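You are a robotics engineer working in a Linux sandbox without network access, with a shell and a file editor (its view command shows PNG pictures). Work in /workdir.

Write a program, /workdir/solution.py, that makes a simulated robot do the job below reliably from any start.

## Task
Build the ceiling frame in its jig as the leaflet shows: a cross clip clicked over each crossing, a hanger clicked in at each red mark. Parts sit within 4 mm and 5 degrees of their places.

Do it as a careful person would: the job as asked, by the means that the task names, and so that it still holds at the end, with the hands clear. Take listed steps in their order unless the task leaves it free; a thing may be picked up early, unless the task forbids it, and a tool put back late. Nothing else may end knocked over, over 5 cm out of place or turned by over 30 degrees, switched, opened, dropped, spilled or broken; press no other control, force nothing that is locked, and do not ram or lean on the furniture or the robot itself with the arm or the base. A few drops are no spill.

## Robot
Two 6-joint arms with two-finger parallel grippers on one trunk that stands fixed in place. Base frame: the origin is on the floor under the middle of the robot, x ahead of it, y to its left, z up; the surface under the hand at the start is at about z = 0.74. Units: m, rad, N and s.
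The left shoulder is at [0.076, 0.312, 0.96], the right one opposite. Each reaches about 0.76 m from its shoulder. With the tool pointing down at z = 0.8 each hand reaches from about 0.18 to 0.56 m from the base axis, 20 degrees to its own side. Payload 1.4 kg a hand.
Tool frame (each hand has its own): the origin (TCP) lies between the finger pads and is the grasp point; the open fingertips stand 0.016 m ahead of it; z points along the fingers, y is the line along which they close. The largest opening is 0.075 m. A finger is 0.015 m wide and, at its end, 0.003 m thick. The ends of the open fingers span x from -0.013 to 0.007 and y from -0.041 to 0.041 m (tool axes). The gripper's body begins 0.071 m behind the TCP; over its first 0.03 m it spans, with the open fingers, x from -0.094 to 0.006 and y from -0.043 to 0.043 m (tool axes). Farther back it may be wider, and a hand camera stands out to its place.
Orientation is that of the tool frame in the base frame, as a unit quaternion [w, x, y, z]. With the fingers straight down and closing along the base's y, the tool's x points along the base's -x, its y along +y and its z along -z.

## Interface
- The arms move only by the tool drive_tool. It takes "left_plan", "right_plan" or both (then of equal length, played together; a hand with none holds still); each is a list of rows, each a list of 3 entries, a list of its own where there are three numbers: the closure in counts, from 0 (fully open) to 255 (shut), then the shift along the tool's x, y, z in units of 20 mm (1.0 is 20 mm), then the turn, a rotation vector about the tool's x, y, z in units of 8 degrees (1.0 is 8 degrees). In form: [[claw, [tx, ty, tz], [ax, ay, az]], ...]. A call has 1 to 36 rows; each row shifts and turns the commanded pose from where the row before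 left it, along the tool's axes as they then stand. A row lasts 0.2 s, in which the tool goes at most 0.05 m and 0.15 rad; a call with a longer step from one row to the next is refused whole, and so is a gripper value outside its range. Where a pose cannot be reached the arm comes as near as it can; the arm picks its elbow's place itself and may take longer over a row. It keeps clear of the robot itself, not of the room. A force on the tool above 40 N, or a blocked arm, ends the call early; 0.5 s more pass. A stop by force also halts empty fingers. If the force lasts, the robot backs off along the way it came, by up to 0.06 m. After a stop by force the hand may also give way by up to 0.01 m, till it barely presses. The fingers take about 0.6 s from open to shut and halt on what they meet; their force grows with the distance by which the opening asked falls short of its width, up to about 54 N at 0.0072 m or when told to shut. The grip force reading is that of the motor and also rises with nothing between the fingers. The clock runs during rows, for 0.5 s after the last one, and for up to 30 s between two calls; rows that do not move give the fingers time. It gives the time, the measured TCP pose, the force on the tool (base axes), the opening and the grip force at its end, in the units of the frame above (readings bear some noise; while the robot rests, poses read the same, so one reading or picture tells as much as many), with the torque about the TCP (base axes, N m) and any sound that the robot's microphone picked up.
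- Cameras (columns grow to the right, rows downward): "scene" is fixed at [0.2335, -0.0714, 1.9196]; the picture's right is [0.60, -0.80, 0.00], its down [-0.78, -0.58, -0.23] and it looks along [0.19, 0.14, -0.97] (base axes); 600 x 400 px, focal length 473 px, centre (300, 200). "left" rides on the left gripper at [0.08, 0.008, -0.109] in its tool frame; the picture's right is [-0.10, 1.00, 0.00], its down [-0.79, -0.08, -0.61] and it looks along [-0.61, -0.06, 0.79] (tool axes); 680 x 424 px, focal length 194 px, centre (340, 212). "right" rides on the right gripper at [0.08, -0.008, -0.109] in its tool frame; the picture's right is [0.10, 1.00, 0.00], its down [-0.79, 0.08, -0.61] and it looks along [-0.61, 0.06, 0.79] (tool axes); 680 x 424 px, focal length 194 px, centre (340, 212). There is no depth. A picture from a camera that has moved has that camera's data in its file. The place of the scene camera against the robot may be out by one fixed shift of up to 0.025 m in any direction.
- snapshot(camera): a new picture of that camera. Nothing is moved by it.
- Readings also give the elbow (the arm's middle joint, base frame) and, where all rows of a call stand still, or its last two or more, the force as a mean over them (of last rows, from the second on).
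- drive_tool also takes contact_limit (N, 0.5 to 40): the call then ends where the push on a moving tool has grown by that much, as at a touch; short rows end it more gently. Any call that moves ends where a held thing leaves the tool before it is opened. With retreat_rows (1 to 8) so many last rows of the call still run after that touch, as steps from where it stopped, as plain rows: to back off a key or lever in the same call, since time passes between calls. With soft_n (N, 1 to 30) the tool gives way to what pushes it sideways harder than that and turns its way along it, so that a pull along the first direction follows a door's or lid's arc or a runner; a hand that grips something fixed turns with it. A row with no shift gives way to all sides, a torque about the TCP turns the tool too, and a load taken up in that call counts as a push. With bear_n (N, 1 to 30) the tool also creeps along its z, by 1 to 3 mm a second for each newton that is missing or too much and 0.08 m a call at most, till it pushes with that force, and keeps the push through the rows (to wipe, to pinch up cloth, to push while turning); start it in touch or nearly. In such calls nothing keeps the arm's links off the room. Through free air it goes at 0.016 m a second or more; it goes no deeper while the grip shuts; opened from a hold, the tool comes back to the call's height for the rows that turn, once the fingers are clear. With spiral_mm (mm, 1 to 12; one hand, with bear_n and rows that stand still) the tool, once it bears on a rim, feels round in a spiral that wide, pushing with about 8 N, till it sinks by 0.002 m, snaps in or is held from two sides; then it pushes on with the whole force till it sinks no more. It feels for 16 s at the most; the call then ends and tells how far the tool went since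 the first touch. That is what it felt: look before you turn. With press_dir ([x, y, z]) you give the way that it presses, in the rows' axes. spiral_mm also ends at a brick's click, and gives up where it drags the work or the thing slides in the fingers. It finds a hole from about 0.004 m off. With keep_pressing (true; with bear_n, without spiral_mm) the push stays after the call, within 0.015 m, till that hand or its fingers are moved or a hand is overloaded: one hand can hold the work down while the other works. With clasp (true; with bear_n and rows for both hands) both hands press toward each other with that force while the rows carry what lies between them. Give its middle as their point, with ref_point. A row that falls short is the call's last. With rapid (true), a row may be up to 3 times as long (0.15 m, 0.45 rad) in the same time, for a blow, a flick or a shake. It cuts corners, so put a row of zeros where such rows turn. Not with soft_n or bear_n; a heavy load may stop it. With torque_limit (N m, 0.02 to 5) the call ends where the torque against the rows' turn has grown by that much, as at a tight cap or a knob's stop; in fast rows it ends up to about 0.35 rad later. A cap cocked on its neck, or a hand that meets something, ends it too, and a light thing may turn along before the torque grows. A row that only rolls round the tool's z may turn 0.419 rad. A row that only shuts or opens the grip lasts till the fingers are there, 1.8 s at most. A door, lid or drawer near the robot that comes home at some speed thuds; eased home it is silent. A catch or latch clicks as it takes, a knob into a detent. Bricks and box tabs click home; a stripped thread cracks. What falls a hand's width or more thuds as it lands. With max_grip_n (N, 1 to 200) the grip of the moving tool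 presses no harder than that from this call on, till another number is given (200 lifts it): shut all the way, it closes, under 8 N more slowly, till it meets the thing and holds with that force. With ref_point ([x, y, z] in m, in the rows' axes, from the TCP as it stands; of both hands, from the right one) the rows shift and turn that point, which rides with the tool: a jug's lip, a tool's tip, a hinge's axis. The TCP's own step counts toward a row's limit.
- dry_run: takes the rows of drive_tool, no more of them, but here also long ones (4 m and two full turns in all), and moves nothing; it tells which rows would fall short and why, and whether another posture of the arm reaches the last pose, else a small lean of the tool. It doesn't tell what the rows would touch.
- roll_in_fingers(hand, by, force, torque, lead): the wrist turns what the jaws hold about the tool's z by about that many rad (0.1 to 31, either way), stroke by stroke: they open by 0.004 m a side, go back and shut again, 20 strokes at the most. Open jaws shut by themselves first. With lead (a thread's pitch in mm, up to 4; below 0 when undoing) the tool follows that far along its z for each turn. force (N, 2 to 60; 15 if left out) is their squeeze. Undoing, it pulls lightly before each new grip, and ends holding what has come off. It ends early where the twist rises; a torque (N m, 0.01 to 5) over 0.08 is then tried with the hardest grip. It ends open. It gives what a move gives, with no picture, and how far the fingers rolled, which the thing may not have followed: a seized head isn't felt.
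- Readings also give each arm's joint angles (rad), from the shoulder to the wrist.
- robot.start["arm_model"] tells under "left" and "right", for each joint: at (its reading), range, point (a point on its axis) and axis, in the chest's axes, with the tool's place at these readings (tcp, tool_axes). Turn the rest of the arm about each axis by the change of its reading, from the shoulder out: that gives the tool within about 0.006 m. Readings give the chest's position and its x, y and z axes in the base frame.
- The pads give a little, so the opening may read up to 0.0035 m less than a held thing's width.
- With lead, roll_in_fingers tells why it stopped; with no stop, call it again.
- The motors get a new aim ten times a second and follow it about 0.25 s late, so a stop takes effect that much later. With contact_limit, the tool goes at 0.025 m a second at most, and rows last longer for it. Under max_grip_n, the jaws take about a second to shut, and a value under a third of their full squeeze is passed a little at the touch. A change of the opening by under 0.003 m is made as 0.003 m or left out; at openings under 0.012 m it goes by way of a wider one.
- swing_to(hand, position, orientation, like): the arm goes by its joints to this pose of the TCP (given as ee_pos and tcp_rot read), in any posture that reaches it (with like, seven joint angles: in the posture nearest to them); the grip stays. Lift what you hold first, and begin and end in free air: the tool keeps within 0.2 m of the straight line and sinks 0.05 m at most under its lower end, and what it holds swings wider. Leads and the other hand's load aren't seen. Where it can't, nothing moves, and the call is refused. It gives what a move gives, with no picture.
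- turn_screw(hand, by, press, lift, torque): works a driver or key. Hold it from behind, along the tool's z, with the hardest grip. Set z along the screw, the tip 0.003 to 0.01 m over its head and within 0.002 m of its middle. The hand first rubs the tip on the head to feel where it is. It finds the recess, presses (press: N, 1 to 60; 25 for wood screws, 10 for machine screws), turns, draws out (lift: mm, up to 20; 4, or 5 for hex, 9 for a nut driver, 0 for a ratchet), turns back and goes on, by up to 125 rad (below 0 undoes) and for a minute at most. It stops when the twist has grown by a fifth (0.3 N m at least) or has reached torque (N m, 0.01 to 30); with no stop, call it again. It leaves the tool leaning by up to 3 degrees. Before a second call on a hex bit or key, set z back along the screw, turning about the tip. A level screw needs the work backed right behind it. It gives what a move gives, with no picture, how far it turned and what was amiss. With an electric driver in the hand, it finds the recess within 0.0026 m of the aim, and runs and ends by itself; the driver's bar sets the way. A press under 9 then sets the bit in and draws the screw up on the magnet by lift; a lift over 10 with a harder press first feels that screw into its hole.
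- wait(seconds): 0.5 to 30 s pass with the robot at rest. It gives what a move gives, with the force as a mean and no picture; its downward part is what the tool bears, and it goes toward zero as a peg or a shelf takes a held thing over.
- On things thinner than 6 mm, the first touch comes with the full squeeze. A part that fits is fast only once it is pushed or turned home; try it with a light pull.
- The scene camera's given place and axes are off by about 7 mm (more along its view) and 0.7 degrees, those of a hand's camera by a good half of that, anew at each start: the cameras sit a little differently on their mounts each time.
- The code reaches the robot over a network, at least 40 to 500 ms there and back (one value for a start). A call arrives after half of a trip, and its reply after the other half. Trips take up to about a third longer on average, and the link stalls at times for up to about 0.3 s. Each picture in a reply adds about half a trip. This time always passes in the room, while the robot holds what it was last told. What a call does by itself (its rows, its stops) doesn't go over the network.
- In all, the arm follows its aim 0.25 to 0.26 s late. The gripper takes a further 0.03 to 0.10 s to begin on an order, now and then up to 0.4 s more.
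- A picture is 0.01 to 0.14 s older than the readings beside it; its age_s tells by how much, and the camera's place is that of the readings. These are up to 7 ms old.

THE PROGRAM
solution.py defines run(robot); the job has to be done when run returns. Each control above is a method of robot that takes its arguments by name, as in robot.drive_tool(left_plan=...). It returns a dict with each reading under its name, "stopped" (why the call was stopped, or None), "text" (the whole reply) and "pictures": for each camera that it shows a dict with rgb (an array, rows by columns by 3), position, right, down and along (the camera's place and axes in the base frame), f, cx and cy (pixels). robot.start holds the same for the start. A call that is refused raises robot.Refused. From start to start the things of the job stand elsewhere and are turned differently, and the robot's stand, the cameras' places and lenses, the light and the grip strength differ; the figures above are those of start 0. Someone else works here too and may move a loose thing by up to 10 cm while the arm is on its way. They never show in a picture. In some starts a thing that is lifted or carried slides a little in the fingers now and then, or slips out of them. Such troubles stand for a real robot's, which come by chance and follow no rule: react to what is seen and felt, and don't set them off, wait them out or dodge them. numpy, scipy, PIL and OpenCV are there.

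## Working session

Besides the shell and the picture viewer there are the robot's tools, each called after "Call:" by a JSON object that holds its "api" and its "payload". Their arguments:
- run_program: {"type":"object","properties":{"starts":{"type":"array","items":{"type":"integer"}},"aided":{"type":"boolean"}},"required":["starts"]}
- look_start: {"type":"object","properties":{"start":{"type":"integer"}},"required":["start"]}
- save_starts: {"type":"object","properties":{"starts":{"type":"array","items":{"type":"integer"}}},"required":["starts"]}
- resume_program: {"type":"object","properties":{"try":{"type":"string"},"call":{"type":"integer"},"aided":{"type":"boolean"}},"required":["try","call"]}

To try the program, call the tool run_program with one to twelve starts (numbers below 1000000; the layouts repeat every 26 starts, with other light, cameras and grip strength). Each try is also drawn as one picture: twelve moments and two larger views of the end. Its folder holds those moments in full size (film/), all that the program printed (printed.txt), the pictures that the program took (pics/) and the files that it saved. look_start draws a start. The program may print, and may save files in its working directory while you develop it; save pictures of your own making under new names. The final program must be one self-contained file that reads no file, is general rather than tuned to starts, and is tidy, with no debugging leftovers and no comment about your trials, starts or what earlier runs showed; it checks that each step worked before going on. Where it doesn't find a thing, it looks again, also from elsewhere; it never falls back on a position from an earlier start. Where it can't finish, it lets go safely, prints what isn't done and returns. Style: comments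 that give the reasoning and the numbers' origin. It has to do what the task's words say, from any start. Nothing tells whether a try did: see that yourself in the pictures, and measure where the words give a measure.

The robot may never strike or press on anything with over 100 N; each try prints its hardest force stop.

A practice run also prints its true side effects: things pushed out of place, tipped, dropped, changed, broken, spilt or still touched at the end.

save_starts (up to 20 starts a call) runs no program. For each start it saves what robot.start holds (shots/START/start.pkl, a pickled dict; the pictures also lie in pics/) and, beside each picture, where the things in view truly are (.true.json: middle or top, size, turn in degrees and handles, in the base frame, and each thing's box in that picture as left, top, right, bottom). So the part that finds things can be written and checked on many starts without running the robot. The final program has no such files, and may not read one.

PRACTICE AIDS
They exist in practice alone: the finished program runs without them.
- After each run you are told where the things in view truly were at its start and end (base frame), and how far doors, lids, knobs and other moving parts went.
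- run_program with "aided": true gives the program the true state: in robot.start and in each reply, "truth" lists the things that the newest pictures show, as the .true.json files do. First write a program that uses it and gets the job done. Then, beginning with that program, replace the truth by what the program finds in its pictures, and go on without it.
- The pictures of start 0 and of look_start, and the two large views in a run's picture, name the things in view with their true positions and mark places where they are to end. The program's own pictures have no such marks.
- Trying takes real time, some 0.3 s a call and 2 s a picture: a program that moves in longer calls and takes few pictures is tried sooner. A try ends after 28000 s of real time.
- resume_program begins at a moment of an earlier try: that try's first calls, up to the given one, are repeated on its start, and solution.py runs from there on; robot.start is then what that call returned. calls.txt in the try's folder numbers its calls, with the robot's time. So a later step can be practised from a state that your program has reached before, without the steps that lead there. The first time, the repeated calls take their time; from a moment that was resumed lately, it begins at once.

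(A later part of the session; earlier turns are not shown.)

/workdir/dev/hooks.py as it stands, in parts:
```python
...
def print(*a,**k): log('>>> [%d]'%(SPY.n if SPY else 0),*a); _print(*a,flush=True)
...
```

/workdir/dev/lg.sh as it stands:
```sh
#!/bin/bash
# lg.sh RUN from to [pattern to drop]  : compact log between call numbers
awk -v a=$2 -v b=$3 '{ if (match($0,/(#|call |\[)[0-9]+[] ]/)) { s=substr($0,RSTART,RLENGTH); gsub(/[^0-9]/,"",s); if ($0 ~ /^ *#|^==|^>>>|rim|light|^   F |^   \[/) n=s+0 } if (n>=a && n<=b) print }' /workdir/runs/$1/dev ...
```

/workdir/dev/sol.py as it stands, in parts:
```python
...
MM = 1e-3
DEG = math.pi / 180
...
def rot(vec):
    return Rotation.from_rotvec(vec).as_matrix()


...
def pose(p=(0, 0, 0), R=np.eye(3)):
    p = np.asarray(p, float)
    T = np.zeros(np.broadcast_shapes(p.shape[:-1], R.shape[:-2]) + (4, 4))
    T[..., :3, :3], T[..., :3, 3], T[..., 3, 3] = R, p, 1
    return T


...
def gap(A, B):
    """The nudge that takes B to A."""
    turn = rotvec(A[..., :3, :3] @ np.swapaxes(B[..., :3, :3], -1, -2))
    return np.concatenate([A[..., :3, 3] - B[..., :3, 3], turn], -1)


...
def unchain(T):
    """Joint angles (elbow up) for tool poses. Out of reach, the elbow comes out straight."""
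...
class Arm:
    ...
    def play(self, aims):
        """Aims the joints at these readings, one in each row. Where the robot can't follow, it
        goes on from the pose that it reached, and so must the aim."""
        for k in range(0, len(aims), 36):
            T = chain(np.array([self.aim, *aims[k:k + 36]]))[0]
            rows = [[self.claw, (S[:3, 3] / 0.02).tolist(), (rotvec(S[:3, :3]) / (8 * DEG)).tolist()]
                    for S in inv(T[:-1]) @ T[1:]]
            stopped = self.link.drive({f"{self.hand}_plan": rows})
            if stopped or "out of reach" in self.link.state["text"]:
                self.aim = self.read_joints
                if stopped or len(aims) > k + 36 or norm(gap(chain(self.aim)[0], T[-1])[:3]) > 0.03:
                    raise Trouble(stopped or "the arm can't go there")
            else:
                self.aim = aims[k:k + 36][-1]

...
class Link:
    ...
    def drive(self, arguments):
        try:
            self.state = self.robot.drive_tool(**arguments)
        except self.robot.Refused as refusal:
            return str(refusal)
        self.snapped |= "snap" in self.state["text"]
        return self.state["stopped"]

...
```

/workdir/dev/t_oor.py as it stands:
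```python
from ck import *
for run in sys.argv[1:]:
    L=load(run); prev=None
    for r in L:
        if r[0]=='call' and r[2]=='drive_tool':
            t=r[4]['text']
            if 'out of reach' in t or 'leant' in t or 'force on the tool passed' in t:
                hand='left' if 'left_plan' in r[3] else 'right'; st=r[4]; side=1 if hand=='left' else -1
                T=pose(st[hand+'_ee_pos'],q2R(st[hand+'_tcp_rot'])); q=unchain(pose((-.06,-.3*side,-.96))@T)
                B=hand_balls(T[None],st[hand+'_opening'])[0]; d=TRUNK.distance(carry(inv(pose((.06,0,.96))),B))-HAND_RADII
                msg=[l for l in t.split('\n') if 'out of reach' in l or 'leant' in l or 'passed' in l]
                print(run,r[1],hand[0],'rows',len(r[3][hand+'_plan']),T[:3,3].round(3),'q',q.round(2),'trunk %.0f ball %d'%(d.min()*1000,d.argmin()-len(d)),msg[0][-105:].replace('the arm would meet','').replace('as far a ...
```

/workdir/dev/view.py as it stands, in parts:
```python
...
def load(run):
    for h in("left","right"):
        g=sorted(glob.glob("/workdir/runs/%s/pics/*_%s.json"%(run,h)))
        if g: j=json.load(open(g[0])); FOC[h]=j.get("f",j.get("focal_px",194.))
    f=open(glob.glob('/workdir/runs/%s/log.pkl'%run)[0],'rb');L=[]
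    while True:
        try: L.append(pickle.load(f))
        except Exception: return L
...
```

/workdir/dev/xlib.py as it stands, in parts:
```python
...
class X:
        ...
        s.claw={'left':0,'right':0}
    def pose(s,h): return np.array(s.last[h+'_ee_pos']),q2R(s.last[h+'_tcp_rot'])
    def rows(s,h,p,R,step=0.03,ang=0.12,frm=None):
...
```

```bash
cd /workdir/dev && cat ck.py | head -40; cat > t_cmd.py <<'EOF'
from ck import *
run,h,a,b=sys.argv[1],sys.argv[2],int(sys.argv[3]),int(sys.argv[4])
C=None; side=1 if h=='left' else -1
for r in load(run):
    if r[0]=='call' and r[2]=='drive_tool' and h+'_plan' in r[3]:
        o=r[4]; M=pose(o[h+'_ee_pos'],q2R(o[h+'_tcp_rot']))
        if C is not None:
            for c,t,w in r[3][h+'_plan']: C=C@pose(np.array(t)*0.02,rot(np.array(w)*8*DEG))
        pre=C
        if o['stopped'] or 'out of reach' in o['text'] or C is None: C=M
        if a<=r[1]<=b: print(r[1],'cmd-meas',(gap(pre,M)/np.repeat([MM,DEG],3)).round(1),'qc',unchain(pose((-.06,-.3*side,-.96))@pre).round(2),'F',o[h+'_force'],(o['stopped'] or '')[:30])
EOF
export OMP_NUM_THREADS=1; python t_cmd.py 017_start11 left 372 520
```

```text
from view import *
import sol
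_K={'s':SHORTS,'l':LONGS,'c':CLIPS,'h':HANGERS}
def job_at(run,n=None):
    fs=sorted(glob.glob('/workdir/runs/%s/ck*.pkl'%run),key=lambda f:int(f.split('ck')[-1][:-4]))
    if n is not None: fs=[f for f in fs if int(f.split('ck')[-1][:-4])<=n]
    st=pickle.load(open(fs[-1],'rb')); L=load(run)
    class R: start=[r for r in L if r[0]=='call' and r[2]!='snapshot' and r[1]<=(n or st['n'])][-1][4]
    job=Job(R); job.jig,job.leaflet,job.grasp,job.grip=st['jig'],st['leaflet'],st['grasp'],st['grip']; job.arm=job.arms[st['arm']]
    for d in st['parts']:
        p=Part(_K[d['kind']],d['pose']); p.__dict__.update(d,kind=p.kind); job.parts.append(p)
    job.held=None if st['held'] is None else job.parts[st['held']]
    for a,d in zip(job.arms,st['arms']): a.__dict__.update(d)
    return job,L
373 cmd-meas [ 1.8 -0.   0.7  0.3 -0.2 -0.4] qc [-0.1   0.24  2.55  0.29 -0.92 -1.54] F [0.2, 1.4, 0.1] 
374 cmd-meas [-1.3 -0.3 -3.  -0.5  0.3 -0.3] qc [0.54 0.26 2.22 0.49 0.13 0.68] F [0.2, -0.1, 0.6] 
376 cmd-meas [-2.2 -0.6 -2.5 -0.3  0.4 -0.7] qc [0.53 0.31 2.25 0.4  0.13 0.66] F [-0.8, -0.9, -0.8] 
378 cmd-meas [-2.1 -1.4 -3.2  0.1  0.5 -0.4] qc [0.52 0.38 2.27 0.3  0.12 0.65] F [0.9, 0.0, 0.1] 
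379 cmd-meas [-1.2 -0.9 -2.1 -0.2  0.2 -0.4] qc [0.52 0.38 2.27 0.3  0.12 0.65] F [0.3, 0.5, 1.4] 
380 cmd-meas [ 1.4  0.2  2.8  0.2 -0.3 -0.6] qc [0.52 0.28 2.23 0.45 0.12 0.66] F [-2.0, -1.2, -0.5] 
382 cmd-meas [-2.4 -1.  -1.6 -0.   0.4 -0.6] qc [-0.61  1.08  0.77  1.17  0.15  0.97] F [-5.3, 3.6, -0.7] 
384 cmd-meas [-3.1 -0.9 -1.1 -0.2  0.5 -0.7] qc [-0.6   1.11  0.72  1.18  0.17  0.99] F [4.6, -3.0, -0.5] 
386 cmd-meas [-4.  -0.5 -1.9  0.1  0.5 -0.5] qc [-0.6   1.14  0.64  1.23  0.18  1.  ] F [-0.4, 1.2, -0.3] 
388 cmd-meas [-14.7  11.  -17.2   3.4   0.5 -10.6] qc [-0.6   1.17  0.69  1.18  0.18  0.99] F [-13.7, 7.9, 5.7] stopped in row 7 (left hand): 
389 cmd-meas [ 6.2  3.4  6.9  0.6 -1.1  4.1] qc [-0.58  1.24  0.47  1.25  0.2   0.81] F [-12.3, 5.9, -1.8] 
390 cmd-meas [-20.8  17.6  10.    4.1   6.1   2.3] qc [-0.59  1.31  0.33  1.47  0.23  0.87] F [4.6, -3.6, -1.9] stopped in row 4 (left hand): 
391 cmd-meas [11.1 -6.2 10.3 -1.5 -3.1  0. ] qc [-0.6   1.22  0.54  1.22  0.23  0.91] F [3.9, -2.5, 0.4] 
392 cmd-meas [-50.1  31.5 -33.8   8.8  14.    0.4] qc [-0.59  1.33  0.33  1.51  0.24  0.91] F [-25.5, 14.3, 8.2] 
393 cmd-meas [-66.7  40.5   8.2   8.9  14.8   0.3] qc [-0.03  0.6   1.81  0.66  0.17  1.36] F [-2.0, 0.0, 0.7] 
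395 cmd-meas [-67.9  40.2  30.3   9.1  15.1   0.6] qc [0.01 0.57 1.81 0.96 0.01 1.38] F [-0.5, 0.5, 0.8] 
396 cmd-meas [-73.2  42.3  28.1   9.2  15.4   0.7] qc [0.01 0.58 1.85 0.92 0.01 1.38] F [-2.6, 0.3, 6.2] 
397 cmd-meas [-70.3  41.   31.1   9.2  15.3   0.6] qc [0.01 0.58 1.83 0.93 0.01 1.38] F [0.3, 0.2, 2.7] 
398 cmd-meas [-70.   40.7  32.4   9.3  15.    0.6] qc [0.01 0.58 1.83 0.93 0.01 1.38] F [0.6, -0.1, -0.4] 
399 cmd-meas [-56.2  34.9  37.5   9.   14.2   0.4] qc [0.01 0.54 1.71 1.09 0.02 1.38] F [0.4, 0.3, -0.7] 
401 cmd-meas [-56.4  34.6  37.5   9.   14.2   0.4] qc [0.01 0.54 1.71 1.09 0.02 1.38] F [-0.2, 0.1, -0.3] 
402 cmd-meas [-58.1  33.   29.5   8.8  15.1   0.3] qc [ 0.09  0.48  1.76  1.09 -0.26 -1.7 ] F [-2.2, 0.0, 0.3] 
404 cmd-meas [-62.6  36.3  30.6   9.   15.1   0.7] qc [ 0.1   0.49  1.82  1.01 -0.27 -1.66] F [0.8, 0.2, -0.4] 
406 cmd-meas [-67.7  41.8  32.4   9.6  14.9   0.9] qc [ 0.12  0.52  1.88  0.93 -0.29 -1.66] F [-3.5, -0.9, 1.0] 
407 cmd-meas [-68.5  40.2  33.2   9.3  14.9   0.7] qc [ 0.12  0.52  1.88  0.93 -0.29 -1.66] F [0.3, -0.3, -0.6] 
408 cmd-meas [-56.3  35.3  37.6   9.1  14.5   0.7] qc [ 0.1   0.49  1.77  1.07 -0.28 -1.67] F [1.4, 0.3, -0.9] 
410 cmd-meas [-55.1  35.2 -25.9   9.2  14.8   0.6] qc [-0.61  1.19  0.7   1.44  0.16  0.95] F [-5.1, 3.5, -1.5] 
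412 cmd-meas [-56.8  35.9 -26.3   9.   14.9   0.7] qc [-0.6   1.2   0.67  1.43  0.17  0.97] F [-1.9, 0.9, -1.4] 
414 cmd-meas [-56.3  37.5 -31.    9.4  15.3   0.8] qc [-0.6   1.22  0.63  1.45  0.18  0.97] F [-3.5, 2.6, 0.7] 
415 cmd-meas [-58.7  37.4 -30.6   9.   15.1   0.6] qc [-0.6   1.22  0.64  1.45  0.18  0.98] F [2.4, -1.3, -1.2] 
417 cmd-meas [-58.1  38.  -30.    9.2  15.1   0.6] qc [-0.6   1.23  0.62  1.45  0.18  0.97] F [3.8, -3.3, 0.2] 
419 cmd-meas [-69.8  41.1 -27.7   9.5  16.4   0.7] qc [-0.6   1.21  0.75  1.37  0.18  0.98] F [-1.3, 1.5, -1.3] 
420 cmd-meas [-74.7  46.4 -43.1  10.8  16.8   0.5] qc [-0.6   1.19  0.85  1.29  0.18  0.98] F [-2.7, 1.7, 4.5] 
421 cmd-meas [-78.8  49.  -49.8  11.1  17.6   0.5] qc [-0.6   1.19  0.88  1.27  0.18  0.98] F [2.2, -1.8, 7.4] 
423 cmd-meas [-61.3  35.1 -25.7   9.1  15.    0.1] qc [-0.6   1.2   0.69  1.42  0.19  0.97] F [5.5, -3.4, -0.9] 
424 cmd-meas [-58.2  37.5 -30.1   9.3  15.1   0.5] qc [-0.6   1.2   0.68  1.42  0.19  0.97] F [1.6, -1.1, 0.3] 
426 cmd-meas [-58.9  38.2 -30.6   9.4  15.3   0.7] qc [-0.6   1.22  0.66  1.44  0.18  0.98] F [4.3, -2.7, 0.5] 
428 cmd-meas [-56.5  35.2 -26.6   8.8  14.6   0.7] qc [-0.6   1.22  0.63  1.45  0.18  0.98] F [1.7, -1.5, 0.0] 
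429 cmd-meas [-54.4  34.4 -25.9   8.9  14.5   0.6] qc [-0.6   1.22  0.61  1.45  0.18  0.98] F [-1.2, 1.0, -0.7] 
431 cmd-meas [-57.6  36.3 -31.2   9.4  14.9   0.4] qc [-0.6   1.23  0.61  1.46  0.18  0.97] F [-4.4, 3.6, -0.1] 
432 cmd-meas [-57.   36.  -27.    8.9  14.8   0.6] qc [-0.6   1.21  0.67  1.43  0.18  0.98] F [-5.5, 3.2, -0.8] 
434 cmd-meas [-72.4  44.5 -15.   10.9  13.   -0.9] qc [-0.6   1.19  0.79  1.35  0.17  0.98] F [-21.1, 13.3, -4.1] stopped in row 16 (left hand):
435 cmd-meas [-3.8  3.5 -8.2  1.3  2.   0.2] qc [-0.58  1.32  0.43  1.28  0.21  0.98] F [-26.4, 17.1, 2.4] 
436 cmd-meas [ 4.5 -0.7  3.3  0.4  0.4  0.1] qc [-0.59  1.33  0.33  1.45  0.21  0.98] F [4.1, -3.2, -0.8] 
437 cmd-meas [0.4 0.6 2.8 0.4 0.8 0.2] qc [ 0.21  0.3   2.28  0.41 -0.04 -0.91] F [-0.2, -0.9, 1.4] 
439 cmd-meas [-0.2 -0.3  1.5  0.2  0.9  0.2] qc [ 0.21  0.33  2.29  0.38 -0.05 -0.93] F [0.5, 0.6, -0.2] 
440 cmd-meas [-1.2 -0.7 -1.6  0.3  1.1  0.2] qc [ 0.21  0.37  2.3   0.34 -0.05 -0.93] F [-0.4, -0.8, 5.0] 
441 cmd-meas [-0.3 -0.7  1.   0.   0.9  0.2] qc [ 0.22  0.36  2.3   0.35 -0.04 -0.93] F [-0.8, -0.8, 2.0] 
442 cmd-meas [-0.2 -0.5  1.2 -0.1  0.9  0.2] qc [ 0.22  0.36  2.3   0.35 -0.04 -0.93] F [-0.1, -0.2, 1.0] 
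443 cmd-meas [ 3.6 -1.7  5.4  0.4  0.   0.2] qc [ 0.2   0.23  2.25  0.52 -0.05 -0.94] F [0.3, 0.0, -0.7] 
445 cmd-meas [ 3.4 -1.7  5.4  0.4  0.   0.2] qc [ 0.2   0.23  2.25  0.52 -0.05 -0.94] F [-0.5, 0.2, -0.8] 
446 cmd-meas [-0.1 -0.8  1.   0.   0.9  0.1] qc [ 0.17  0.21  2.25  0.55 -0.08 -0.98] F [-0.7, -1.2, 0.5] 
448 cmd-meas [ 0.8 -0.1  1.4  0.4  0.8  0. ] qc [ 0.18  0.27  2.28  0.45 -0.09 -0.98] F [0.7, -1.4, 0.8] 
450 cmd-meas [-0.5 -0.5  1.1  0.3  0.8 -0.2] qc [ 0.17  0.27  2.28  0.46 -0.1  -0.99] F [-0.3, 0.2, 1.7] 
451 cmd-meas [-1.1 -1.1  1.5  0.1  0.6 -0.1] qc [ 0.18  0.35  2.31  0.35 -0.09 -0.97] F [0.0, -0.7, 0.9] 
452 cmd-meas [-0.4 -0.5  2.6  0.1  0.6  0. ] qc [ 0.18  0.35  2.31  0.35 -0.09 -0.97] F [-0.2, -0.2, 0.5] 
453 cmd-meas [ 4.  -1.1  6.3  0.6  0.2 -0. ] qc [ 0.18  0.25  2.26  0.5  -0.1  -0.97] F [-0.4, -1.3, -1.0] 
455 cmd-meas [ 3.   1.2 -2.8  0.5  1.  -0.1] qc [-0.61  1.11  0.7   1.2   0.15  0.97] F [3.3, -1.8, -0.3] 
457 cmd-meas [ 3.5  0.5 -3.1  0.5  0.8  0.2] qc [-0.59  1.16  0.62  1.23  0.17  0.99] F [-4.8, 2.7, -1.3] 
459 cmd-meas [ 4.2 -0.8  0.4  0.3  0.6  0.1] qc [-0.6   1.19  0.57  1.25  0.17  0.98] F [-3.1, 2.2, -0.5] 
460 cmd-meas [ 2.7  1.1 -4.9  0.5  1.  -0. ] qc [-0.6   1.19  0.55  1.27  0.17  0.98] F [-0.7, 1.0, -0.6] 
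462 cmd-meas [ 2.4 -0.2 -0.7  0.5  0.7 -0. ] qc [-0.59  1.19  0.57  1.25  0.18  0.99] F [3.0, -0.9, -0.5] 
463 cmd-meas [ 3.6 -0.7  0.3  0.1  0.5 -0.1] qc [-0.59  1.19  0.56  1.26  0.18  0.98] F [2.7, -1.3, -0.6] 
465 cmd-meas [-5.1  1.5 -3.5  0.7  2.3  0.4] qc [-0.59  1.21  0.6   1.22  0.17  0.98] F [-4.3, 2.7, -0.2] 
466 cmd-meas [ -5.2   2.6 -17.9   1.9   2.6   0. ] qc [-0.59  1.21  0.67  1.15  0.17  0.98] F [-2.4, 0.4, 3.4] 
467 cmd-meas [ -7.2   4.1 -24.6   2.2   3.1   0. ] qc [-0.59  1.22  0.68  1.14  0.17  0.98] F [-1.9, 2.7, 5.5] 
469 cmd-meas [ 1.9 -1.9  0.5  0.2  0.4 -0.2] qc [-0.59  1.17  0.61  1.23  0.19  0.99] F [-3.9, 2.7, -0.3] 
470 cmd-meas [ 1.9  0.6 -4.9  0.5  0.8  0.1] qc [-0.59  1.17  0.6   1.23  0.19  0.99] F [-0.7, 0.7, -0.4] 
472 cmd-meas [ 3.4  1.5 -4.6  0.4  0.8  0.2] qc [-0.59  1.18  0.6   1.24  0.19  0.99] F [3.4, -1.5, 0.8] 
473 cmd-meas [ 4.9 -0.9  0.5  0.2  0.4  0.2] qc [-0.59  1.18  0.59  1.25  0.19  0.99] F [-4.1, 3.1, -0.4] 
475 cmd-meas [ 3.5 -0.5 -1.5  0.3  0.6 -0.1] qc [-0.59  1.18  0.57  1.26  0.17  0.99] F [1.3, -0.7, -0.2] 
476 cmd-meas [ 4.4 -0.9  1.6  0.1  0.4  0.2] qc [-0.59  1.17  0.59  1.24  0.17  0.99] F [0.8, -1.0, -1.3] 
478 cmd-meas [-13.4   9.5 -22.1   3.5   1.6  -0.6] qc [-0.6   1.19  0.64  1.2   0.17  0.99] F [-9.4, 4.4, 2.5] stopped in row 7 (left hand): 
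479 cmd-meas [13.8 -0.4 21.6 -1.1 -3.9 -2.4] qc [-0.58  1.23  0.48  1.27  0.2   0.98] F [-1.8, 0.5, -0.5] stopped in row 1 (left hand): 
480 cmd-meas [-2.3  0.1 -6.4  0.3  0.7  0.7] qc [-0.59  1.26  0.49  1.28  0.22  0.93] F [-0.9, -0.7, -1.2] 
481 cmd-meas [-24.5  24.4   8.9   5.6   6.7   0.4] qc [-0.59  1.31  0.33  1.49  0.22  0.94] F [-3.5, 2.4, -1.0] stopped in row 5 (left hand): 
482 cmd-meas [ 1.6 -0.9  3.4 -0.6 -0.7  0. ] qc [-0.6   1.23  0.53  1.23  0.23  0.94] F [3.9, -2.9, 1.7] 
483 cmd-meas [-23.4  18.    3.1   2.6   7.    0.4] qc [-0.6   1.31  0.33  1.47  0.23  0.94] F [-19.0, 13.3, 1.7] stopped in row 6 (left hand): 
484 cmd-meas [-5.   3.  -1.9  0.8  1.5 -0.1] qc [-0.61  1.26  0.45  1.28  0.2   0.94] F [3.1, -2.5, -0.3] 
485 cmd-meas [-30.6  19.6  -5.3   4.7   8.4  -0.1] qc [-0.61  1.3   0.33  1.45  0.2   0.94] F [1.4, -1.4, -0.1] stopped in row 6 (left hand): 
486 cmd-meas [ 2.4 -1.3  3.2 -0.4 -0.7  0. ] qc [-0.61  1.21  0.49  1.21  0.18  0.94] F [3.4, -2.3, -0.5] 
487 cmd-meas [-20.8  15.    5.5   3.4   5.8  -0. ] qc [-0.61  1.28  0.33  1.44  0.18  0.94] F [2.4, -1.3, -0.3] stopped in row 6 (left hand): 
488 cmd-meas [ 1.1  0.   6.6 -0.4 -0.7  0.1] qc [-0.61  1.2   0.52  1.21  0.17  0.93] F [3.3, -2.8, -0.7] 
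489 cmd-meas [-20.3  15.5   3.    3.6   5.6  -0.1] qc [-0.61  1.29  0.33  1.45  0.17  0.94] F [-7.2, 5.4, 2.9] stopped in row 5 (left hand): 
490 cmd-meas [ 2.4 -1.9  7.7 -0.7 -1.1  0. ] qc [-0.62  1.21  0.5   1.24  0.17  0.93] F [-1.8, 2.6, -1.5] 
491 cmd-meas [-26.9  20.9   5.6   5.    7.1   0. ] qc [-0.62  1.29  0.33  1.47  0.17  0.93] F [3.6, -3.3, 0.5] stopped in row 4 (left hand): 
492 cmd-meas [ 1.8 -1.4  1.7 -0.3 -0.5 -0. ] qc [-0.62  1.21  0.52  1.21  0.17  0.93] F [4.9, -3.4, 0.1] 
493 cmd-meas [-25.1  18.5  -5.2   4.8   6.9   0. ] qc [-0.62  1.29  0.33  1.45  0.17  0.93] F [-20.5, 13.2, 1.2] 
494 cmd-meas [-37.9  18.4  17.3   4.1   7.5   0.1] qc [ 0.55  0.3   2.28  0.39 -0.03 -0.73] F [-3.9, -1.7, 26.6] 
496 cmd-meas [-63.2  18.6  27.9   4.4  13.3   1.1] qc [ 0.6   0.25  2.29  0.5  -0.14 -0.68] F [2.6, -2.5, 17.5] 
497 cmd-meas [-62.9  18.2  28.1   4.3  13.2   1.1] qc [ 0.6   0.25  2.29  0.5  -0.14 -0.68] F [1.2, -1.2, 17.5] 
498 cmd-meas [-22.3  19.9  53.8   4.4   5.7  -0. ] qc [ 0.58  0.17  2.19  0.67 -0.14 -0.71] F [0.5, -0.7, -0.8] 
499 cmd-meas [-38.7  15.5  17.6   2.8   8.3   0. ] qc [ 0.55  0.93  1.2   1.01 -0.23 -1.18] F [-4.4, -3.2, 7.0] 
501 cmd-meas [-32.1  14.6  22.1   2.6   6.8   0. ] qc [ 0.54  0.95  1.16  0.99 -0.15 -1.17] F [1.8, 0.4, 7.6] 
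502 cmd-meas [-32.3  14.8  21.9   2.6   6.8   0. ] qc [ 0.54  0.95  1.16  0.99 -0.15 -1.17] F [0.7, -0.1, 5.9] 
503 cmd-meas [-20.8  15.9  44.7   3.6   5.2  -0. ] qc [ 0.53  0.92  1.05  1.13 -0.15 -1.18] F [-0.8, -0.5, -0.2] 
504 cmd-meas [-25.2  16.9  48.    3.5   5.7  -0.2] qc [0.58 0.5  1.82 0.75 0.01 0.32] F [0.4, -0.2, -0.2] 
506 cmd-meas [-27.4  17.1  46.6   3.5   5.8   0. ] qc [0.58 0.48 1.85 0.68 0.01 0.33] F [0.1, -0.3, -0.4] 
507 cmd-meas [-29.6  17.   41.    3.4   6.2   0.2] qc [0.59 0.49 1.88 0.65 0.01 0.34] F [-1.4, -0.4, 6.0] 
508 cmd-meas [-28.3  17.3  46.2   4.    6.1   0.1] qc [0.59 0.48 1.87 0.66 0.01 0.34] F [1.0, 0.1, 2.6] 
509 cmd-meas [-27.5  17.3  47.3   4.    6.   -0.1] qc [0.59 0.48 1.87 0.66 0.01 0.34] F [-0.1, 0.4, 1.0] 
510 cmd-meas [-19.9  16.1  54.5   4.2   5.1  -0.1] qc [0.59 0.41 1.8  0.81 0.02 0.34] F [-1.0, -0.3, 0.3] 
512 cmd-meas [-6.2  3.  69.   4.3  6.   0.7] qc [ 0.92  0.04  1.55  1.49 -0.07  0.04] F [-0.2, 0.6, 0.5] 
```

```bash
cd /workdir/dev && cat > t_txt.py <<'EOF'
from ck import *
for r in load(sys.argv[1]):
    if r[0]=='call' and r[1] in map(int,sys.argv[2:]):
        print(r[1],{k:v for k,v in r[4].items() if k not in('truth','text')}); print('\n'.join(l for l in r[4]['text'].split('\n') if not l.startswith('truth'))[:1200])
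EOF
export OMP_NUM_THREADS=1; python t_txt.py 017_start11 392 436; python t_oor.py $(cd ../runs; ls -d 017* 016*) | cut -c1-220; dev=1; cd ..; dev/lg.sh 017_start16 355 385
```

```text
392 {'stopped': None, 't': 835.8, 'left_ee_pos': [0.5157, -0.0125, 0.854], 'left_tcp_rot': [0.149, 0.686, 0.706, -0.091], 'left_force': [-25.5, 14.3, 8.2], 'left_torque': [-0.1, -0.78, 0.02], 'left_opening': 0.0511, 'left_gripper_force': 55.6, 'left_joint angles': [0.593, 1.185, 0.0, 0.478, 1.211, 1.34, -0.918], 'left_elbow': [0.2789, 0.152, 1.0589], 'right_ee_pos': [0.2298, -0.5243, 0.9715], 'right_tcp_rot': [0.018, 0.42, 0.907, 0.0], 'right_force': [0.3, -0.4, 0.4], 'right_torque': [-0.02, 0.0, 0.04], 'right_opening': 0.0751, 'right_gripper_force': 0.0, 'right_joint angles': [-0.925, 0.173, 0.0, 1.667, 1.269, 1.553, -0.056], 'right_elbow': [0.0991, -0.3521, 1.2199], "left joints allow a turn about the tool's z of": [1.047, 0.0], 'chest position': [-0.0001, -0.0, 0.96], 'chest axes': [[1.0, 0.0, 0.0003], [0.0, 1.0, 0.0001], [-0.0003, -0.0001, 1.0]], 'stops so far': '2, the hardest at 54 N'}
t: 835.8
left_ee_pos: [0.5157, -0.0125, 0.854]
left_tcp_rot: [0.149, 0.686, 0.706, -0.091]
left_force: [-25.5, 14.3, 8.2]
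left_torque: [-0.1, -0.78, 0.02]
left_opening: 0.0511
left_gripper_force: 55.6
left_joint angles: [0.593, 1.185, 0.0, 0.478, 1.211, 1.34, -0.918]
left_elbow: [0.2789, 0.152, 1.0589]
right_ee_pos: [0.2298, -0.5243, 0.9715]
right_tcp_rot: [0.018, 0.42, 0.907, 0.0]
right_force: [0.3, -0.4, 0.4]
right_torque: [-0.02, 0.0, 0.04]
right_opening: 0.0751
right_gripper_force: 0.0
right_joint angles: [-0.925, 0.173, 0.0, 1.667, 1.269, 1.553, -0.056]
right_elbow: [0.0991, -0.3521, 1.2199]
left joints allow a turn about the tool's z of: [1.047, 0.0]
chest position: [-0.0001, -0.0, 0.96]
chest axes: [[1.0, 0.0, 0.0003], [0.0, 1.0, 0.0001], [-0.0003, -0.0001, 1.0]]
stops so far: 2, the hardest at 54 N
436 {'stopped': None, 't': 932.8, 'left_ee_pos': [0.4805, 0.0212, 0.8117], 'left_tcp_rot': [0.039, 0.704, 0.703, -0.098], 'left_force': [4.1, -3.2, -0.8], 'left_torque': [0.01, 0.04, 0.0], 'left_opening': 0.0511, 'left_gripper_force': 55.9, 'left_joint angles': [0.588, 1.22, 0.0, 0.567, 1.318, 1.363, -0.981], 'left_elbow': [0.2829, 0.151, 1.0509], 'right_ee_pos': [0.2298, -0.524, 0.9711], 'right_tcp_rot': [0.018, 0.42, 0.907, 0.0], 'right_force': [1.3, 0.3, 0.5], 'right_torque': [0.0, -0.04, 0.03], 'right_opening': 0.0751, 'right_gripper_force': 0.0, 'right_joint angles': [-0.925, 0.173, 0.0, 1.667, 1.269, 1.553, -0.056], 'right_elbow': [0.0991, -0.3521, 1.2199], "left joints allow a turn about the tool's z of": [1.047, -0.175], 'chest position': [0.0002, 0.0001, 0.96], 'chest axes': [[1.0, 0.0, 0.0], [0.0, 1.0, 0.0], [0.0, 0.0, 1.0]], 'stops so far': '3, the hardest at 54 N'}
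t: 932.8
left_ee_pos: [0.4805, 0.0212, 0.8117]
left_tcp_rot: [0.039, 0.704, 0.703, -0.098]
left_force: [4.1, -3.2, -0.8]
left_torque: [0.01, 0.04, 0.0]
left_opening: 0.0511
left_gripper_force: 55.9
left_joint angles: [0.588, 1.22, 0.0, 0.567, 1.318, 1.363, -0.981]
left_elbow: [0.2829, 0.151, 1.0509]
right_ee_pos: [0.2298, -0.524, 0.9711]
right_tcp_rot: [0.018, 0.42, 0.907, 0.0]
right_force: [1.3, 0.3, 0.5]
right_torque: [0.0, -0.04, 0.03]
right_opening: 0.0751
right_gripper_force: 0.0
right_joint angles: [-0.925, 0.173, 0.0, 1.667, 1.269, 1.553, -0.056]
right_elbow: [0.0991, -0.3521, 1.2199]
left joints allow a turn about the tool's z of: [1.047, -0.175]
chest position: [0.0002, 0.0001, 0.96]
chest axes: [[1.0, 0.0, 0.0], [0.0, 1.0, 0.0], [0.0, 0.0, 1.0]]
stops so far: 3, the hardest at 54 N
016_start1 7 r rows 13 [ 0.34 -0.03  0.9 ] q [ 0.79  0.52  1.45  1.03  0.02 -0.08] trunk 145 ball -58 hed : row 9 (row 9:  the other arm; short by 0.01 m and 0.122 rad)
016_start1 9 r rows 11 [ 0.52 -0.08  0.93] q [ 0.47  1.1   0.33  1.48 -0.06 -0.45] trunk 299 ball -3 as the arm can: row 10 (row 10: joint 4 at its end (1 is at the shoulder); short by 0.01 m and 0.017 rad)
016_start1 11 r rows 17 [ 0.51 -0.08  0.92] q [ 0.47  1.12  0.33  1.49 -0.06 -0.46] trunk 297 ball -3  as the arm can: row 1 (row 1: joint 4 at its end (1 is at the shoulder); short by 0.006 m and 0.052 rad)
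016_start1 15 r rows 27 [ 0.48 -0.18  0.93] q [0.25 0.93 0.68 1.53 0.05 0.3 ] trunk 263 ball -4 as the arm can: row 27 (row 27: joint 4 at its end (1 is at the shoulder); short by 0.01 m and 0.052 rad)
016_start1 17 r rows 26 [ 0.48 -0.12  0.93] q [ 0.46  0.97  0.61  1.52  0.07 -0.39] trunk 274 ball -3 s the arm can: row 18 (row 18: joint 4 at its end (1 is at the shoulder); short by 0.004 m and 0.017 rad)
016_start1 19 r rows 35 [ 0.3  -0.26  0.92] q [ 0.34 -0.25  2.31  0.98  0.01 -2.05] trunk 65 ball -7 s the arm can: row 13 (row 13: joint 6 at its end (1 is at the shoulder); short by 0.014 m and 0.087 rad)
016_start10 382 l rows 36 [ 0.29 -0.01  0.86] q [-1.29  0.43  2.11  0.44 -0.64  1.78] trunk -12 ball -9 s far as the arm can: row 31 (row 31:  the robot's body; short by 0.016 m and 0.07 rad)
016_start10 383 l rows 1 [ 0.29 -0.01  0.85] q [-1.29  0.43  2.11  0.44 -0.64  1.78] trunk -12 ball -9 : row 1 (row 1:  the robot's body; short by 0.006 m and 0.017 rad)
016_start10 385 l rows 7 [ 0.29 -0.01  0.85] q [-1.29  0.43  2.11  0.44 -0.64  1.78] trunk -12 ball -9  : row 1 (row 1:  the robot's body; short by 0.012 m and 0.07 rad)
016_start10 386 l rows 7 [ 0.29 -0.01  0.85] q [-1.29  0.43  2.11  0.43 -0.64  1.78] trunk -12 ball -9  : row 1 (row 1:  the robot's body; short by 0.013 m and 0.07 rad)
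016_start10 388 l rows 7 [ 0.29 -0.01  0.85] q [-1.29  0.43  2.11  0.43 -0.64  1.78] trunk -12 ball -9  : row 1 (row 1:  the robot's body; short by 0.013 m and 0.07 rad)
016_start10 389 l rows 7 [ 0.29 -0.01  0.85] q [-1.29  0.43  2.11  0.43 -0.64  1.78] trunk -12 ball -9  : row 1 (row 1:  the robot's body; short by 0.012 m and 0.07 rad)
016_start10 390 l rows 7 [ 0.29 -0.01  0.85] q [-1.29  0.43  2.11  0.44 -0.64  1.78] trunk -13 ball -9 : row 1 (row 1:  the robot's body; short by 0.004 m and 0.017 rad)
016_start10 392 l rows 7 [ 0.29 -0.    0.85] q [-1.29  0.43  2.11  0.46 -0.64  1.77] trunk -15 ball -9 d : row 1 (row 1:  the robot's body; short by 0.003 m and 0.0 rad)
016_start2 7 r rows 13 [0.36 0.01 0.9 ] q [0.79 0.61 1.33 1.02 0.07 0.39] trunk 144 ball -3  : row 13 (row 13:  the other arm; short by 0.003 m and 0.035 rad)
016_start2 502 r rows 5 [ 0.31 -0.14  0.77] q [0.92 0.44 2.4  0.22 0.89 1.41] trunk -11 ball -4 d : row 4 (row 4:  the robot's body; short by 0.009 m and 0.0 rad)
016_start2 843 l rows 5 [ 0.29 -0.15  0.82] q [-1.21  0.62  2.01 -0.4  -0.46 -0.33] trunk -16 ball -4 d : row 5 (row 5:  the robot's body; short by 0.004 m and 0.0 rad)
016_start2 1175 r rows 5 [ 0.32 -0.16  0.78] q [ 0.78  0.33  2.8  -0.69  0.68  0.61] trunk -13 ball -4 d : row 3 (row 3:  the robot's body; short by 0.008 m and 0.0 rad)
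016_start2 2455 r rows 36 [ 0.61 -0.33  0.76] q [-0.15  1.11  1.08  0.69 -0.07  1.43] trunk 364 ball -5 ssed its limit at 40 N (the readings are from after the stop); the commanded pose is now the measured one
016_start2 2683 r rows 36 [ 0.61 -0.33  0.76] q [-0.15  1.12  1.05  0.72 -0.07  1.43] trunk 366 ball -15 ssed its limit at 40 N (the readings are from after the stop); the commanded pose is now the measured one
016_start22 98 l rows 1 [0.26 0.31 0.76] q [ 0.06  0.23  2.56  0.26  0.03 -0.01] trunk -12 ball -3 d : row 1 (row 1:  the robot's body; short by 0.003 m and 0.0 rad)
016_start22 393 r rows 20 [ 0.23 -0.19  0.8 ] q [ 0.54  0.06  2.56  0.57 -0.32 -1.59] trunk -1 ball -61 : row 15 (row 15:  the robot's body; short by 0.009 m and 0.0 rad)
016_start22 395 r rows 7 [ 0.23 -0.19  0.8 ] q [ 0.54  0.06  2.55  0.57 -0.32 -1.59] trunk -1 ball -61 : row 1 (row 1:  the robot's body; short by 0.011 m and 0.017 rad)
016_start22 396 r rows 7 [ 0.23 -0.19  0.8 ] q [ 0.54  0.06  2.55  0.57 -0.32 -1.59] trunk -1 ball -61 d : row 2 (row 2:  the robot's body; short by 0.003 m and 0.0 rad)
016_start22 419 r rows 9 [ 0.53 -0.37  0.97] q [-0.14  0.94  0.48  1.51  0.15  0.42] trunk 299 ball -4  as the arm can: row 2 (row 2: joint 4 at its end (1 is at the shoulder); short by 0.006 m and 0.017 rad)
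016_start22 421 r rows 14 [ 0.53 -0.38  0.96] q [-0.14  0.96  0.45  1.52  0.15  0.39] trunk 300 ball -4  as the arm can: row 1 (row 1: joint 4 at its end (1 is at the shoulder); short by 0.009 m and 0.035 rad)
016_start22 423 r rows 18 [ 0.54 -0.37  0.97] q [-0.13  0.98  0.4   1.53  0.15  0.36] trunk 300 ball -4  as the arm can: row 1 (row 1: joint 4 at its end (1 is at the shoulder); short by 0.007 m and 0.035 rad)
016_start22 425 r rows 20 [ 0.54 -0.41  0.98] q [-0.16  0.98  0.35  1.53  0.14 -0.34] trunk 294 ball -3 s the arm can: row 18 (row 18: joint 4 at its end (1 is at the shoulder); short by 0.006 m and 0.017 rad)
016_start22 429 r rows 16 [ 0.36 -0.41  0.96] q [-0.35 -0.21  2.15  0.86 -0.21 -2.05] trunk 129 ball -7 as the arm can: row 13 (row 13: joint 6 at its end (1 is at the shoulder); short by 0.038 m and 0.14 rad)
016_start22 431 r rows 30 [ 0.36 -0.41  0.96] q [-0.35 -0.21  2.15  0.86 -0.21 -2.06] trunk 129 ball -7 r as the arm can: row 1 (row 1: joint 6 at its end (1 is at the shoulder); short by 0.008 m and 0.07 rad)
016_start22 668 l rows 32 [0.19 0.45 0.83] q [ 0.41  0.26  2.35  0.79 -0.32  1.01] trunk 5 ball -53  : row 7 (row 7:  the robot's body; short by 0.003 m and 0.07 rad)
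016_start3 549 r rows 6 [ 0.35 -0.33  0.82] q [-0.67  1.03  1.85  1.16 -1.12  0.57] trunk 101 ball -5 the right forearm leant on something, up to 8 N
016_start3 550 r rows 5 [ 0.35 -0.33  0.82] q [-0.67  1.04  1.83  1.19 -1.1   0.58] trunk 103 ball -5 the right forearm leant on something, up to 14 N
016_start3 551 r rows 5 [ 0.35 -0.33  0.83] q [-0.67  1.04  1.83  1.19 -1.1   0.58] trunk 103 ball -5 the right forearm leant on something, up to 14 N
016_start3 553 r rows 5 [ 0.34 -0.36  0.83] q [-0.77  1.07  1.73  1.37 -1.02  0.46] trunk 91 ball -5 the right forearm leant on something, up to 6 N
016_start3 580 r rows 7 [ 0.22 -0.35  0.79] q [-0.91  0.54  2.4   0.7  -0.45  0.62] trunk -15 ball -9 : row 1 (row 1:  the robot's body; short by 0.015 m and 0.017 rad)
016_start3 584 r rows 2 [ 0.22 -0.32  0.76] q [-0.84  0.65  2.47  0.5  -0.49  0.7 ] trunk -15 ball -9 ssed its limit at 40 N (the readings are from after the stop); the commanded pose is now the measured one
016_start6 1620 l rows 26 [0.2  0.5  1.06] q [ 0.8   0.01  1.51  1.52 -0.27 -0.1 ] trunk 156 ball -4  as the arm can: row 2 (row 2: joint 4 at its end (1 is at the shoulder); short by 0.005 m and 0.017 rad)
016_start6 2049 r rows 5 [ 0.29 -0.11  0.79] q [1.07 0.59 2.11 0.75 0.99 1.86] trunk -16 ball -4 d : row 4 (row 4:  the robot's body; short by 0.006 m and 0.0 rad)
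016_start6 2477 r rows 5 [ 0.29 -0.08  0.84] q [ 1.23  0.8   1.83  1.04  0.86 -0.94] trunk -16 ball -5 d : row 5 (row 5:  the robot's body; short by 0.008 m and 0.0 rad)
016_start6 2547 r rows 5 [ 0.33 -0.1   0.83] q [ 1.    0.23  2.56 -0.27  0.92  0.87] trunk -10 ball -4 d : row 5 (row 5:  the robot's body; short by 0.007 m and 0.0 rad)
016_start7 544 r rows 2 [ 0.31 -0.12  0.82] q [ 0.71  0.08  2.87 -0.74  0.18  0.16] trunk -11 ball -3 d : row 2 (row 2:  the robot's body; short by 0.013 m and 0.0 rad)
017_start11 388 l rows 30 [0.5  0.   0.82] q [-0.58  1.24  0.47  1.25  0.2   0.81] trunk 285 ball -15 ssed its limit at 54 N (the readings are from after the stop); the commanded pose is now the measured one
017_start11 390 l rows 5 [ 0.5  -0.    0.82] q [-0.6   1.22  0.54  1.22  0.23  0.91] trunk 279 ball -15 ssed its limit at 40 N (the readings are from after the stop); the commanded pose is now the measured one
017_start11 434 l rows 29 [0.5  0.01 0.8 ] q [-0.58  1.32  0.43  1.28  0.21  0.98] trunk 284 ball -15 ssed its limit at 40 N (the readings are from after the stop); the commanded pose is now the measured one
017_start11 478 l rows 29 [0.51 0.01 0.83] q [-0.58  1.23  0.48  1.27  0.2   0.98] trunk 289 ball -15 ssed its limit at 40 N (the readings are from after the stop); the commanded pose is now the measured one
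017_start11 479 l rows 1 [0.49 0.01 0.81] q [-0.59  1.26  0.49  1.28  0.22  0.93] trunk 278 ball -15 ssed its limit at 40 N (the readings are from after the stop); the commanded pose is now the measured one
017_start11 481 l rows 6 [ 0.5  -0.    0.82] q [-0.6   1.23  0.53  1.23  0.23  0.94] trunk 280 ball -15 ssed its limit at 40 N (the readings are from after the stop); the commanded pose is now the measured one
017_start11 483 l rows 6 [ 0.5  -0.    0.82] q [-0.61  1.26  0.45  1.28  0.2   0.94] trunk 279 ball -15 ssed its limit at 40 N (the readings are from after the stop); the commanded pose is now the measured one
017_start11 485 l rows 6 [ 0.51 -0.01  0.84] q [-0.61  1.21  0.49  1.21  0.18  0.94] trunk 287 ball -15 ssed its limit at 40 N (the readings are from after the stop); the commanded pose is now the measured one
017_start11 487 l rows 6 [ 0.51 -0.01  0.84] q [-0.61  1.2   0.52  1.21  0.17  0.93] trunk 284 ball -15 ssed its limit at 40 N (the readings are from after the stop); the commanded pose is now the measured one
017_start11 489 l rows 5 [ 0.5  -0.01  0.83] q [-0.62  1.21  0.5   1.24  0.17  0.93] trunk 281 ball -15 ssed its limit at 40 N (the readings are from after the stop); the commanded pose is now the measured one
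017_start11 491 l rows 6 [ 0.51 -0.01  0.83] q [-0.62  1.21  0.52  1.21  0.17  0.93] trunk 281 ball -15 ssed its limit at 40 N (the readings are from after the stop); the commanded pose is now the measured one
017_start11 658 l rows 29 [0.51 0.01 0.81] q [-0.58  1.27  0.46  1.25  0.22  0.98] trunk 290 ball -15 ssed its limit at 40 N (the readings are from after the stop); the commanded pose is now the measured one
017_start11 661 l rows 23 [0.49 0.01 0.79] q [-0.58  1.26  0.57  1.23  0.22  0.98] trunk 278 ball -15 ssed its limit at 40 N (the readings are from after the stop); the commanded pose is now the measured one
017_start11 664 l rows 34 [0.5  0.01 0.82] q [-0.58  1.23  0.54  1.24  0.23  0.98] trunk 285 ball -15 ssed its limit at 40 N (the readings are from after the stop); the commanded pose is now the measured one
017_start11 765 l rows 30 [0.5  0.01 0.79] q [-0.6   1.35  0.39  1.3   0.17  0.97] trunk 283 ball -15 ssed its limit at 40 N (the readings are from after the stop); the commanded pose is now the measured one
017_start11 790 l rows 19 [0.15 0.44 0.9 ] q [ 1.17 -0.24  2.38  0.95  0.18  0.11] trunk -6 ball -4 d : row 1 (row 1:  the robot's body; short by 0.003 m and 0.0 rad)
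 F 15 [355] [-2.2 4.4 -2.2] [0.2 1.1 0.4] F [-5.1 1.7 15.5] M [0.08 -0.59 0.21] 0.051
 F 20 [356] [-3.8 3.6 -3.6] [0.4 1.2 0.2] F [-1.9 0.3 21.3] M [0.17 -0.22 0.04] 0.051
 F 25 [357] [-6.3 4.8 -6.] [0.7 1.6 0.] F [-1.5 0.7 25.4] M [0.11 -0.48 0.09] 0.051
 F 30 [358] [-8.4 6.7 -11.9] [1.1 2.3 0.2] F [1. -0.6 28.4] M [0.17 -0.26 0.12] 0.051
 F 34 [359] [-1.3 1. 0.2] [-0.3 0.9 -0.] F [-1. 1.6 6.6] M [-0.01 -0.22 0.25] 0.051
 rim 10 [361] [47.6 -30.2 140.4] [-18.5 -15.5 -0.5] F [-2. 1.2 0.6] M [0.06 0.03 0.06] 0.051
 light [362] [46.9 -30.6 132.6] [-18. -14.8 -0.5] F [-0.7 -0.1 -0.2] M [0.01 0.02 0.] 0.051
 #363 fit clip sc 0.87 seen 0.73 odd 0.7 [-0. -0.8 -0.2] [0.8 -0.2 -0.2]
 #363 fit clip sc 0.87 seen 0.73 odd 0.3 [-0. -0.9 -0.2] [0.8 -0.2 -0.2]
 seen [47.7 -30.9 133.3 -17.3 -14.9 -0.6] 59.1 144.8
 #365 fit clip sc 0.88 seen 0.73 odd 0.0 [0. -0.1 0.] [0. -0. 0.]
 #365 fit clip sc 0.89 seen 0.73 odd 0.0 [0. -0.2 0.] [0. -0.1 0.]
 #365 part long  sc 0.87 seen 0.07 odd 1.2 [0.9 -0.7 -0.1] [-0.1 0.5 0.2]
 #365 part short  sc 0.90 seen 0.07 odd 0.3 [-0. 0.2 -0.3] [-0.3 -0.3 -0.]
 aim [41.1 -20.7 146.3 -19.7 -16.8 -0.4] worst 48.8 159.2 seat [-0.7 0.1]
 #368 fit clip sc 0.80 seen 0.73 odd 0.6 [0. 0.7 -0.] [0.9 -0.2 0.]
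 #368 fit clip sc 0.80 seen 0.73 odd 0.2 [0. 0.8 -0.] [1. -0.2 0.1]
 #368 part long  sc 0.78 seen 0.33 odd 1.5 [1.1 -1. 0.2] [0.1 0.1 0.1]
 #368 part short  sc 0.73 seen 0.26 odd 0.3 [0.1 0.2 -0.1] [-0.1 -0.3 0.]
 aim [-0.4 1.3 0.9 1.1 -0.8 -0.4] worst 1.5 1.5 seat [0.7 0.4]
== call 368 t 717 : aimed, seated 10/15
 rim 28 [369] [-3.9 4.1 9.8] [0.5 1.3 0.1] F [-1.1 -0.3 -0.1] M [-0.04 -0.07 -0.02] 0.051
 rim 10 [370] [-1.4 1.6 0.7] [0.5 0.2 0.1] F [-1. 0.3 1.3] M [0.07 -0.06 -0.03] 0.051
 light [371] [-1.3 1.5 -0.1] [0.6 0.3 0.1] F [-1.5 0.2 4.7] M [0.13 -0.12 -0.01] 0.051
 #372 fit clip sc 0.81 seen 0.47 odd 1.0 [-0.5 0.4 0.] [-0.5 0.7 -0.5]
 #372 fit clip sc 0.81 seen 0.47 odd 0.8 [-0.6 0.6 0.1] [-0.6 0.9 -1.]
 seen [-1.7 1.9 -0.1 0.1 1. -0.4] 2.8 0.6
 F 10 [373] [-2.9 1.8 -2.1] [0.3 0.7 -0.4] F [-0.2 0.3 12.5] M [0.23 -0.22 0.01] 0.051
 F 15 [374] [-4.3 2.8 -3.6] [0.5 1. -0.4] F [-1.5 0.2 15.5] M [0.23 -0.03 0.09] 0.051
 F 20 [375] [-5.4 3.6 -4.5] [0.7 1.2 -0.4] F [-2.7 0.2 20.1] M [0.2 -0.27 0.04] 0.051
 F 25 [376] [-8.5 3.8 -7.7] [1.1 1.6 -0.4] F [-3.2 -0.5 26.] M [0.16 -0.36 0.08] 0.051
 [377] stopped in row 2 (left hand): the arm was blocked (hand on something outside); the commanded pose is now the measured one
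>>> [377] Trouble: stopped in row 2 (left hand): the arm was blocked (hand on something outside); the commanded pose is now the measured one
to stopover [-93. -279. 0.] up 1.0 lean 37
 #381 fit clip sc 0.65 seen 0.73 odd 1.0 [0.5 0.2 -0.5] [1.8 1.2 0.5]
 #381 fit clip sc 0.68 seen 0.74 odd 0.7 [-0.2 0.6 -1.] [2.6 3.1 0.9]
 #381 fit clip sc 0.67 seen 0.74 odd 0.1 [0. -0. -0.1] [-0. -0.1 0.]
```

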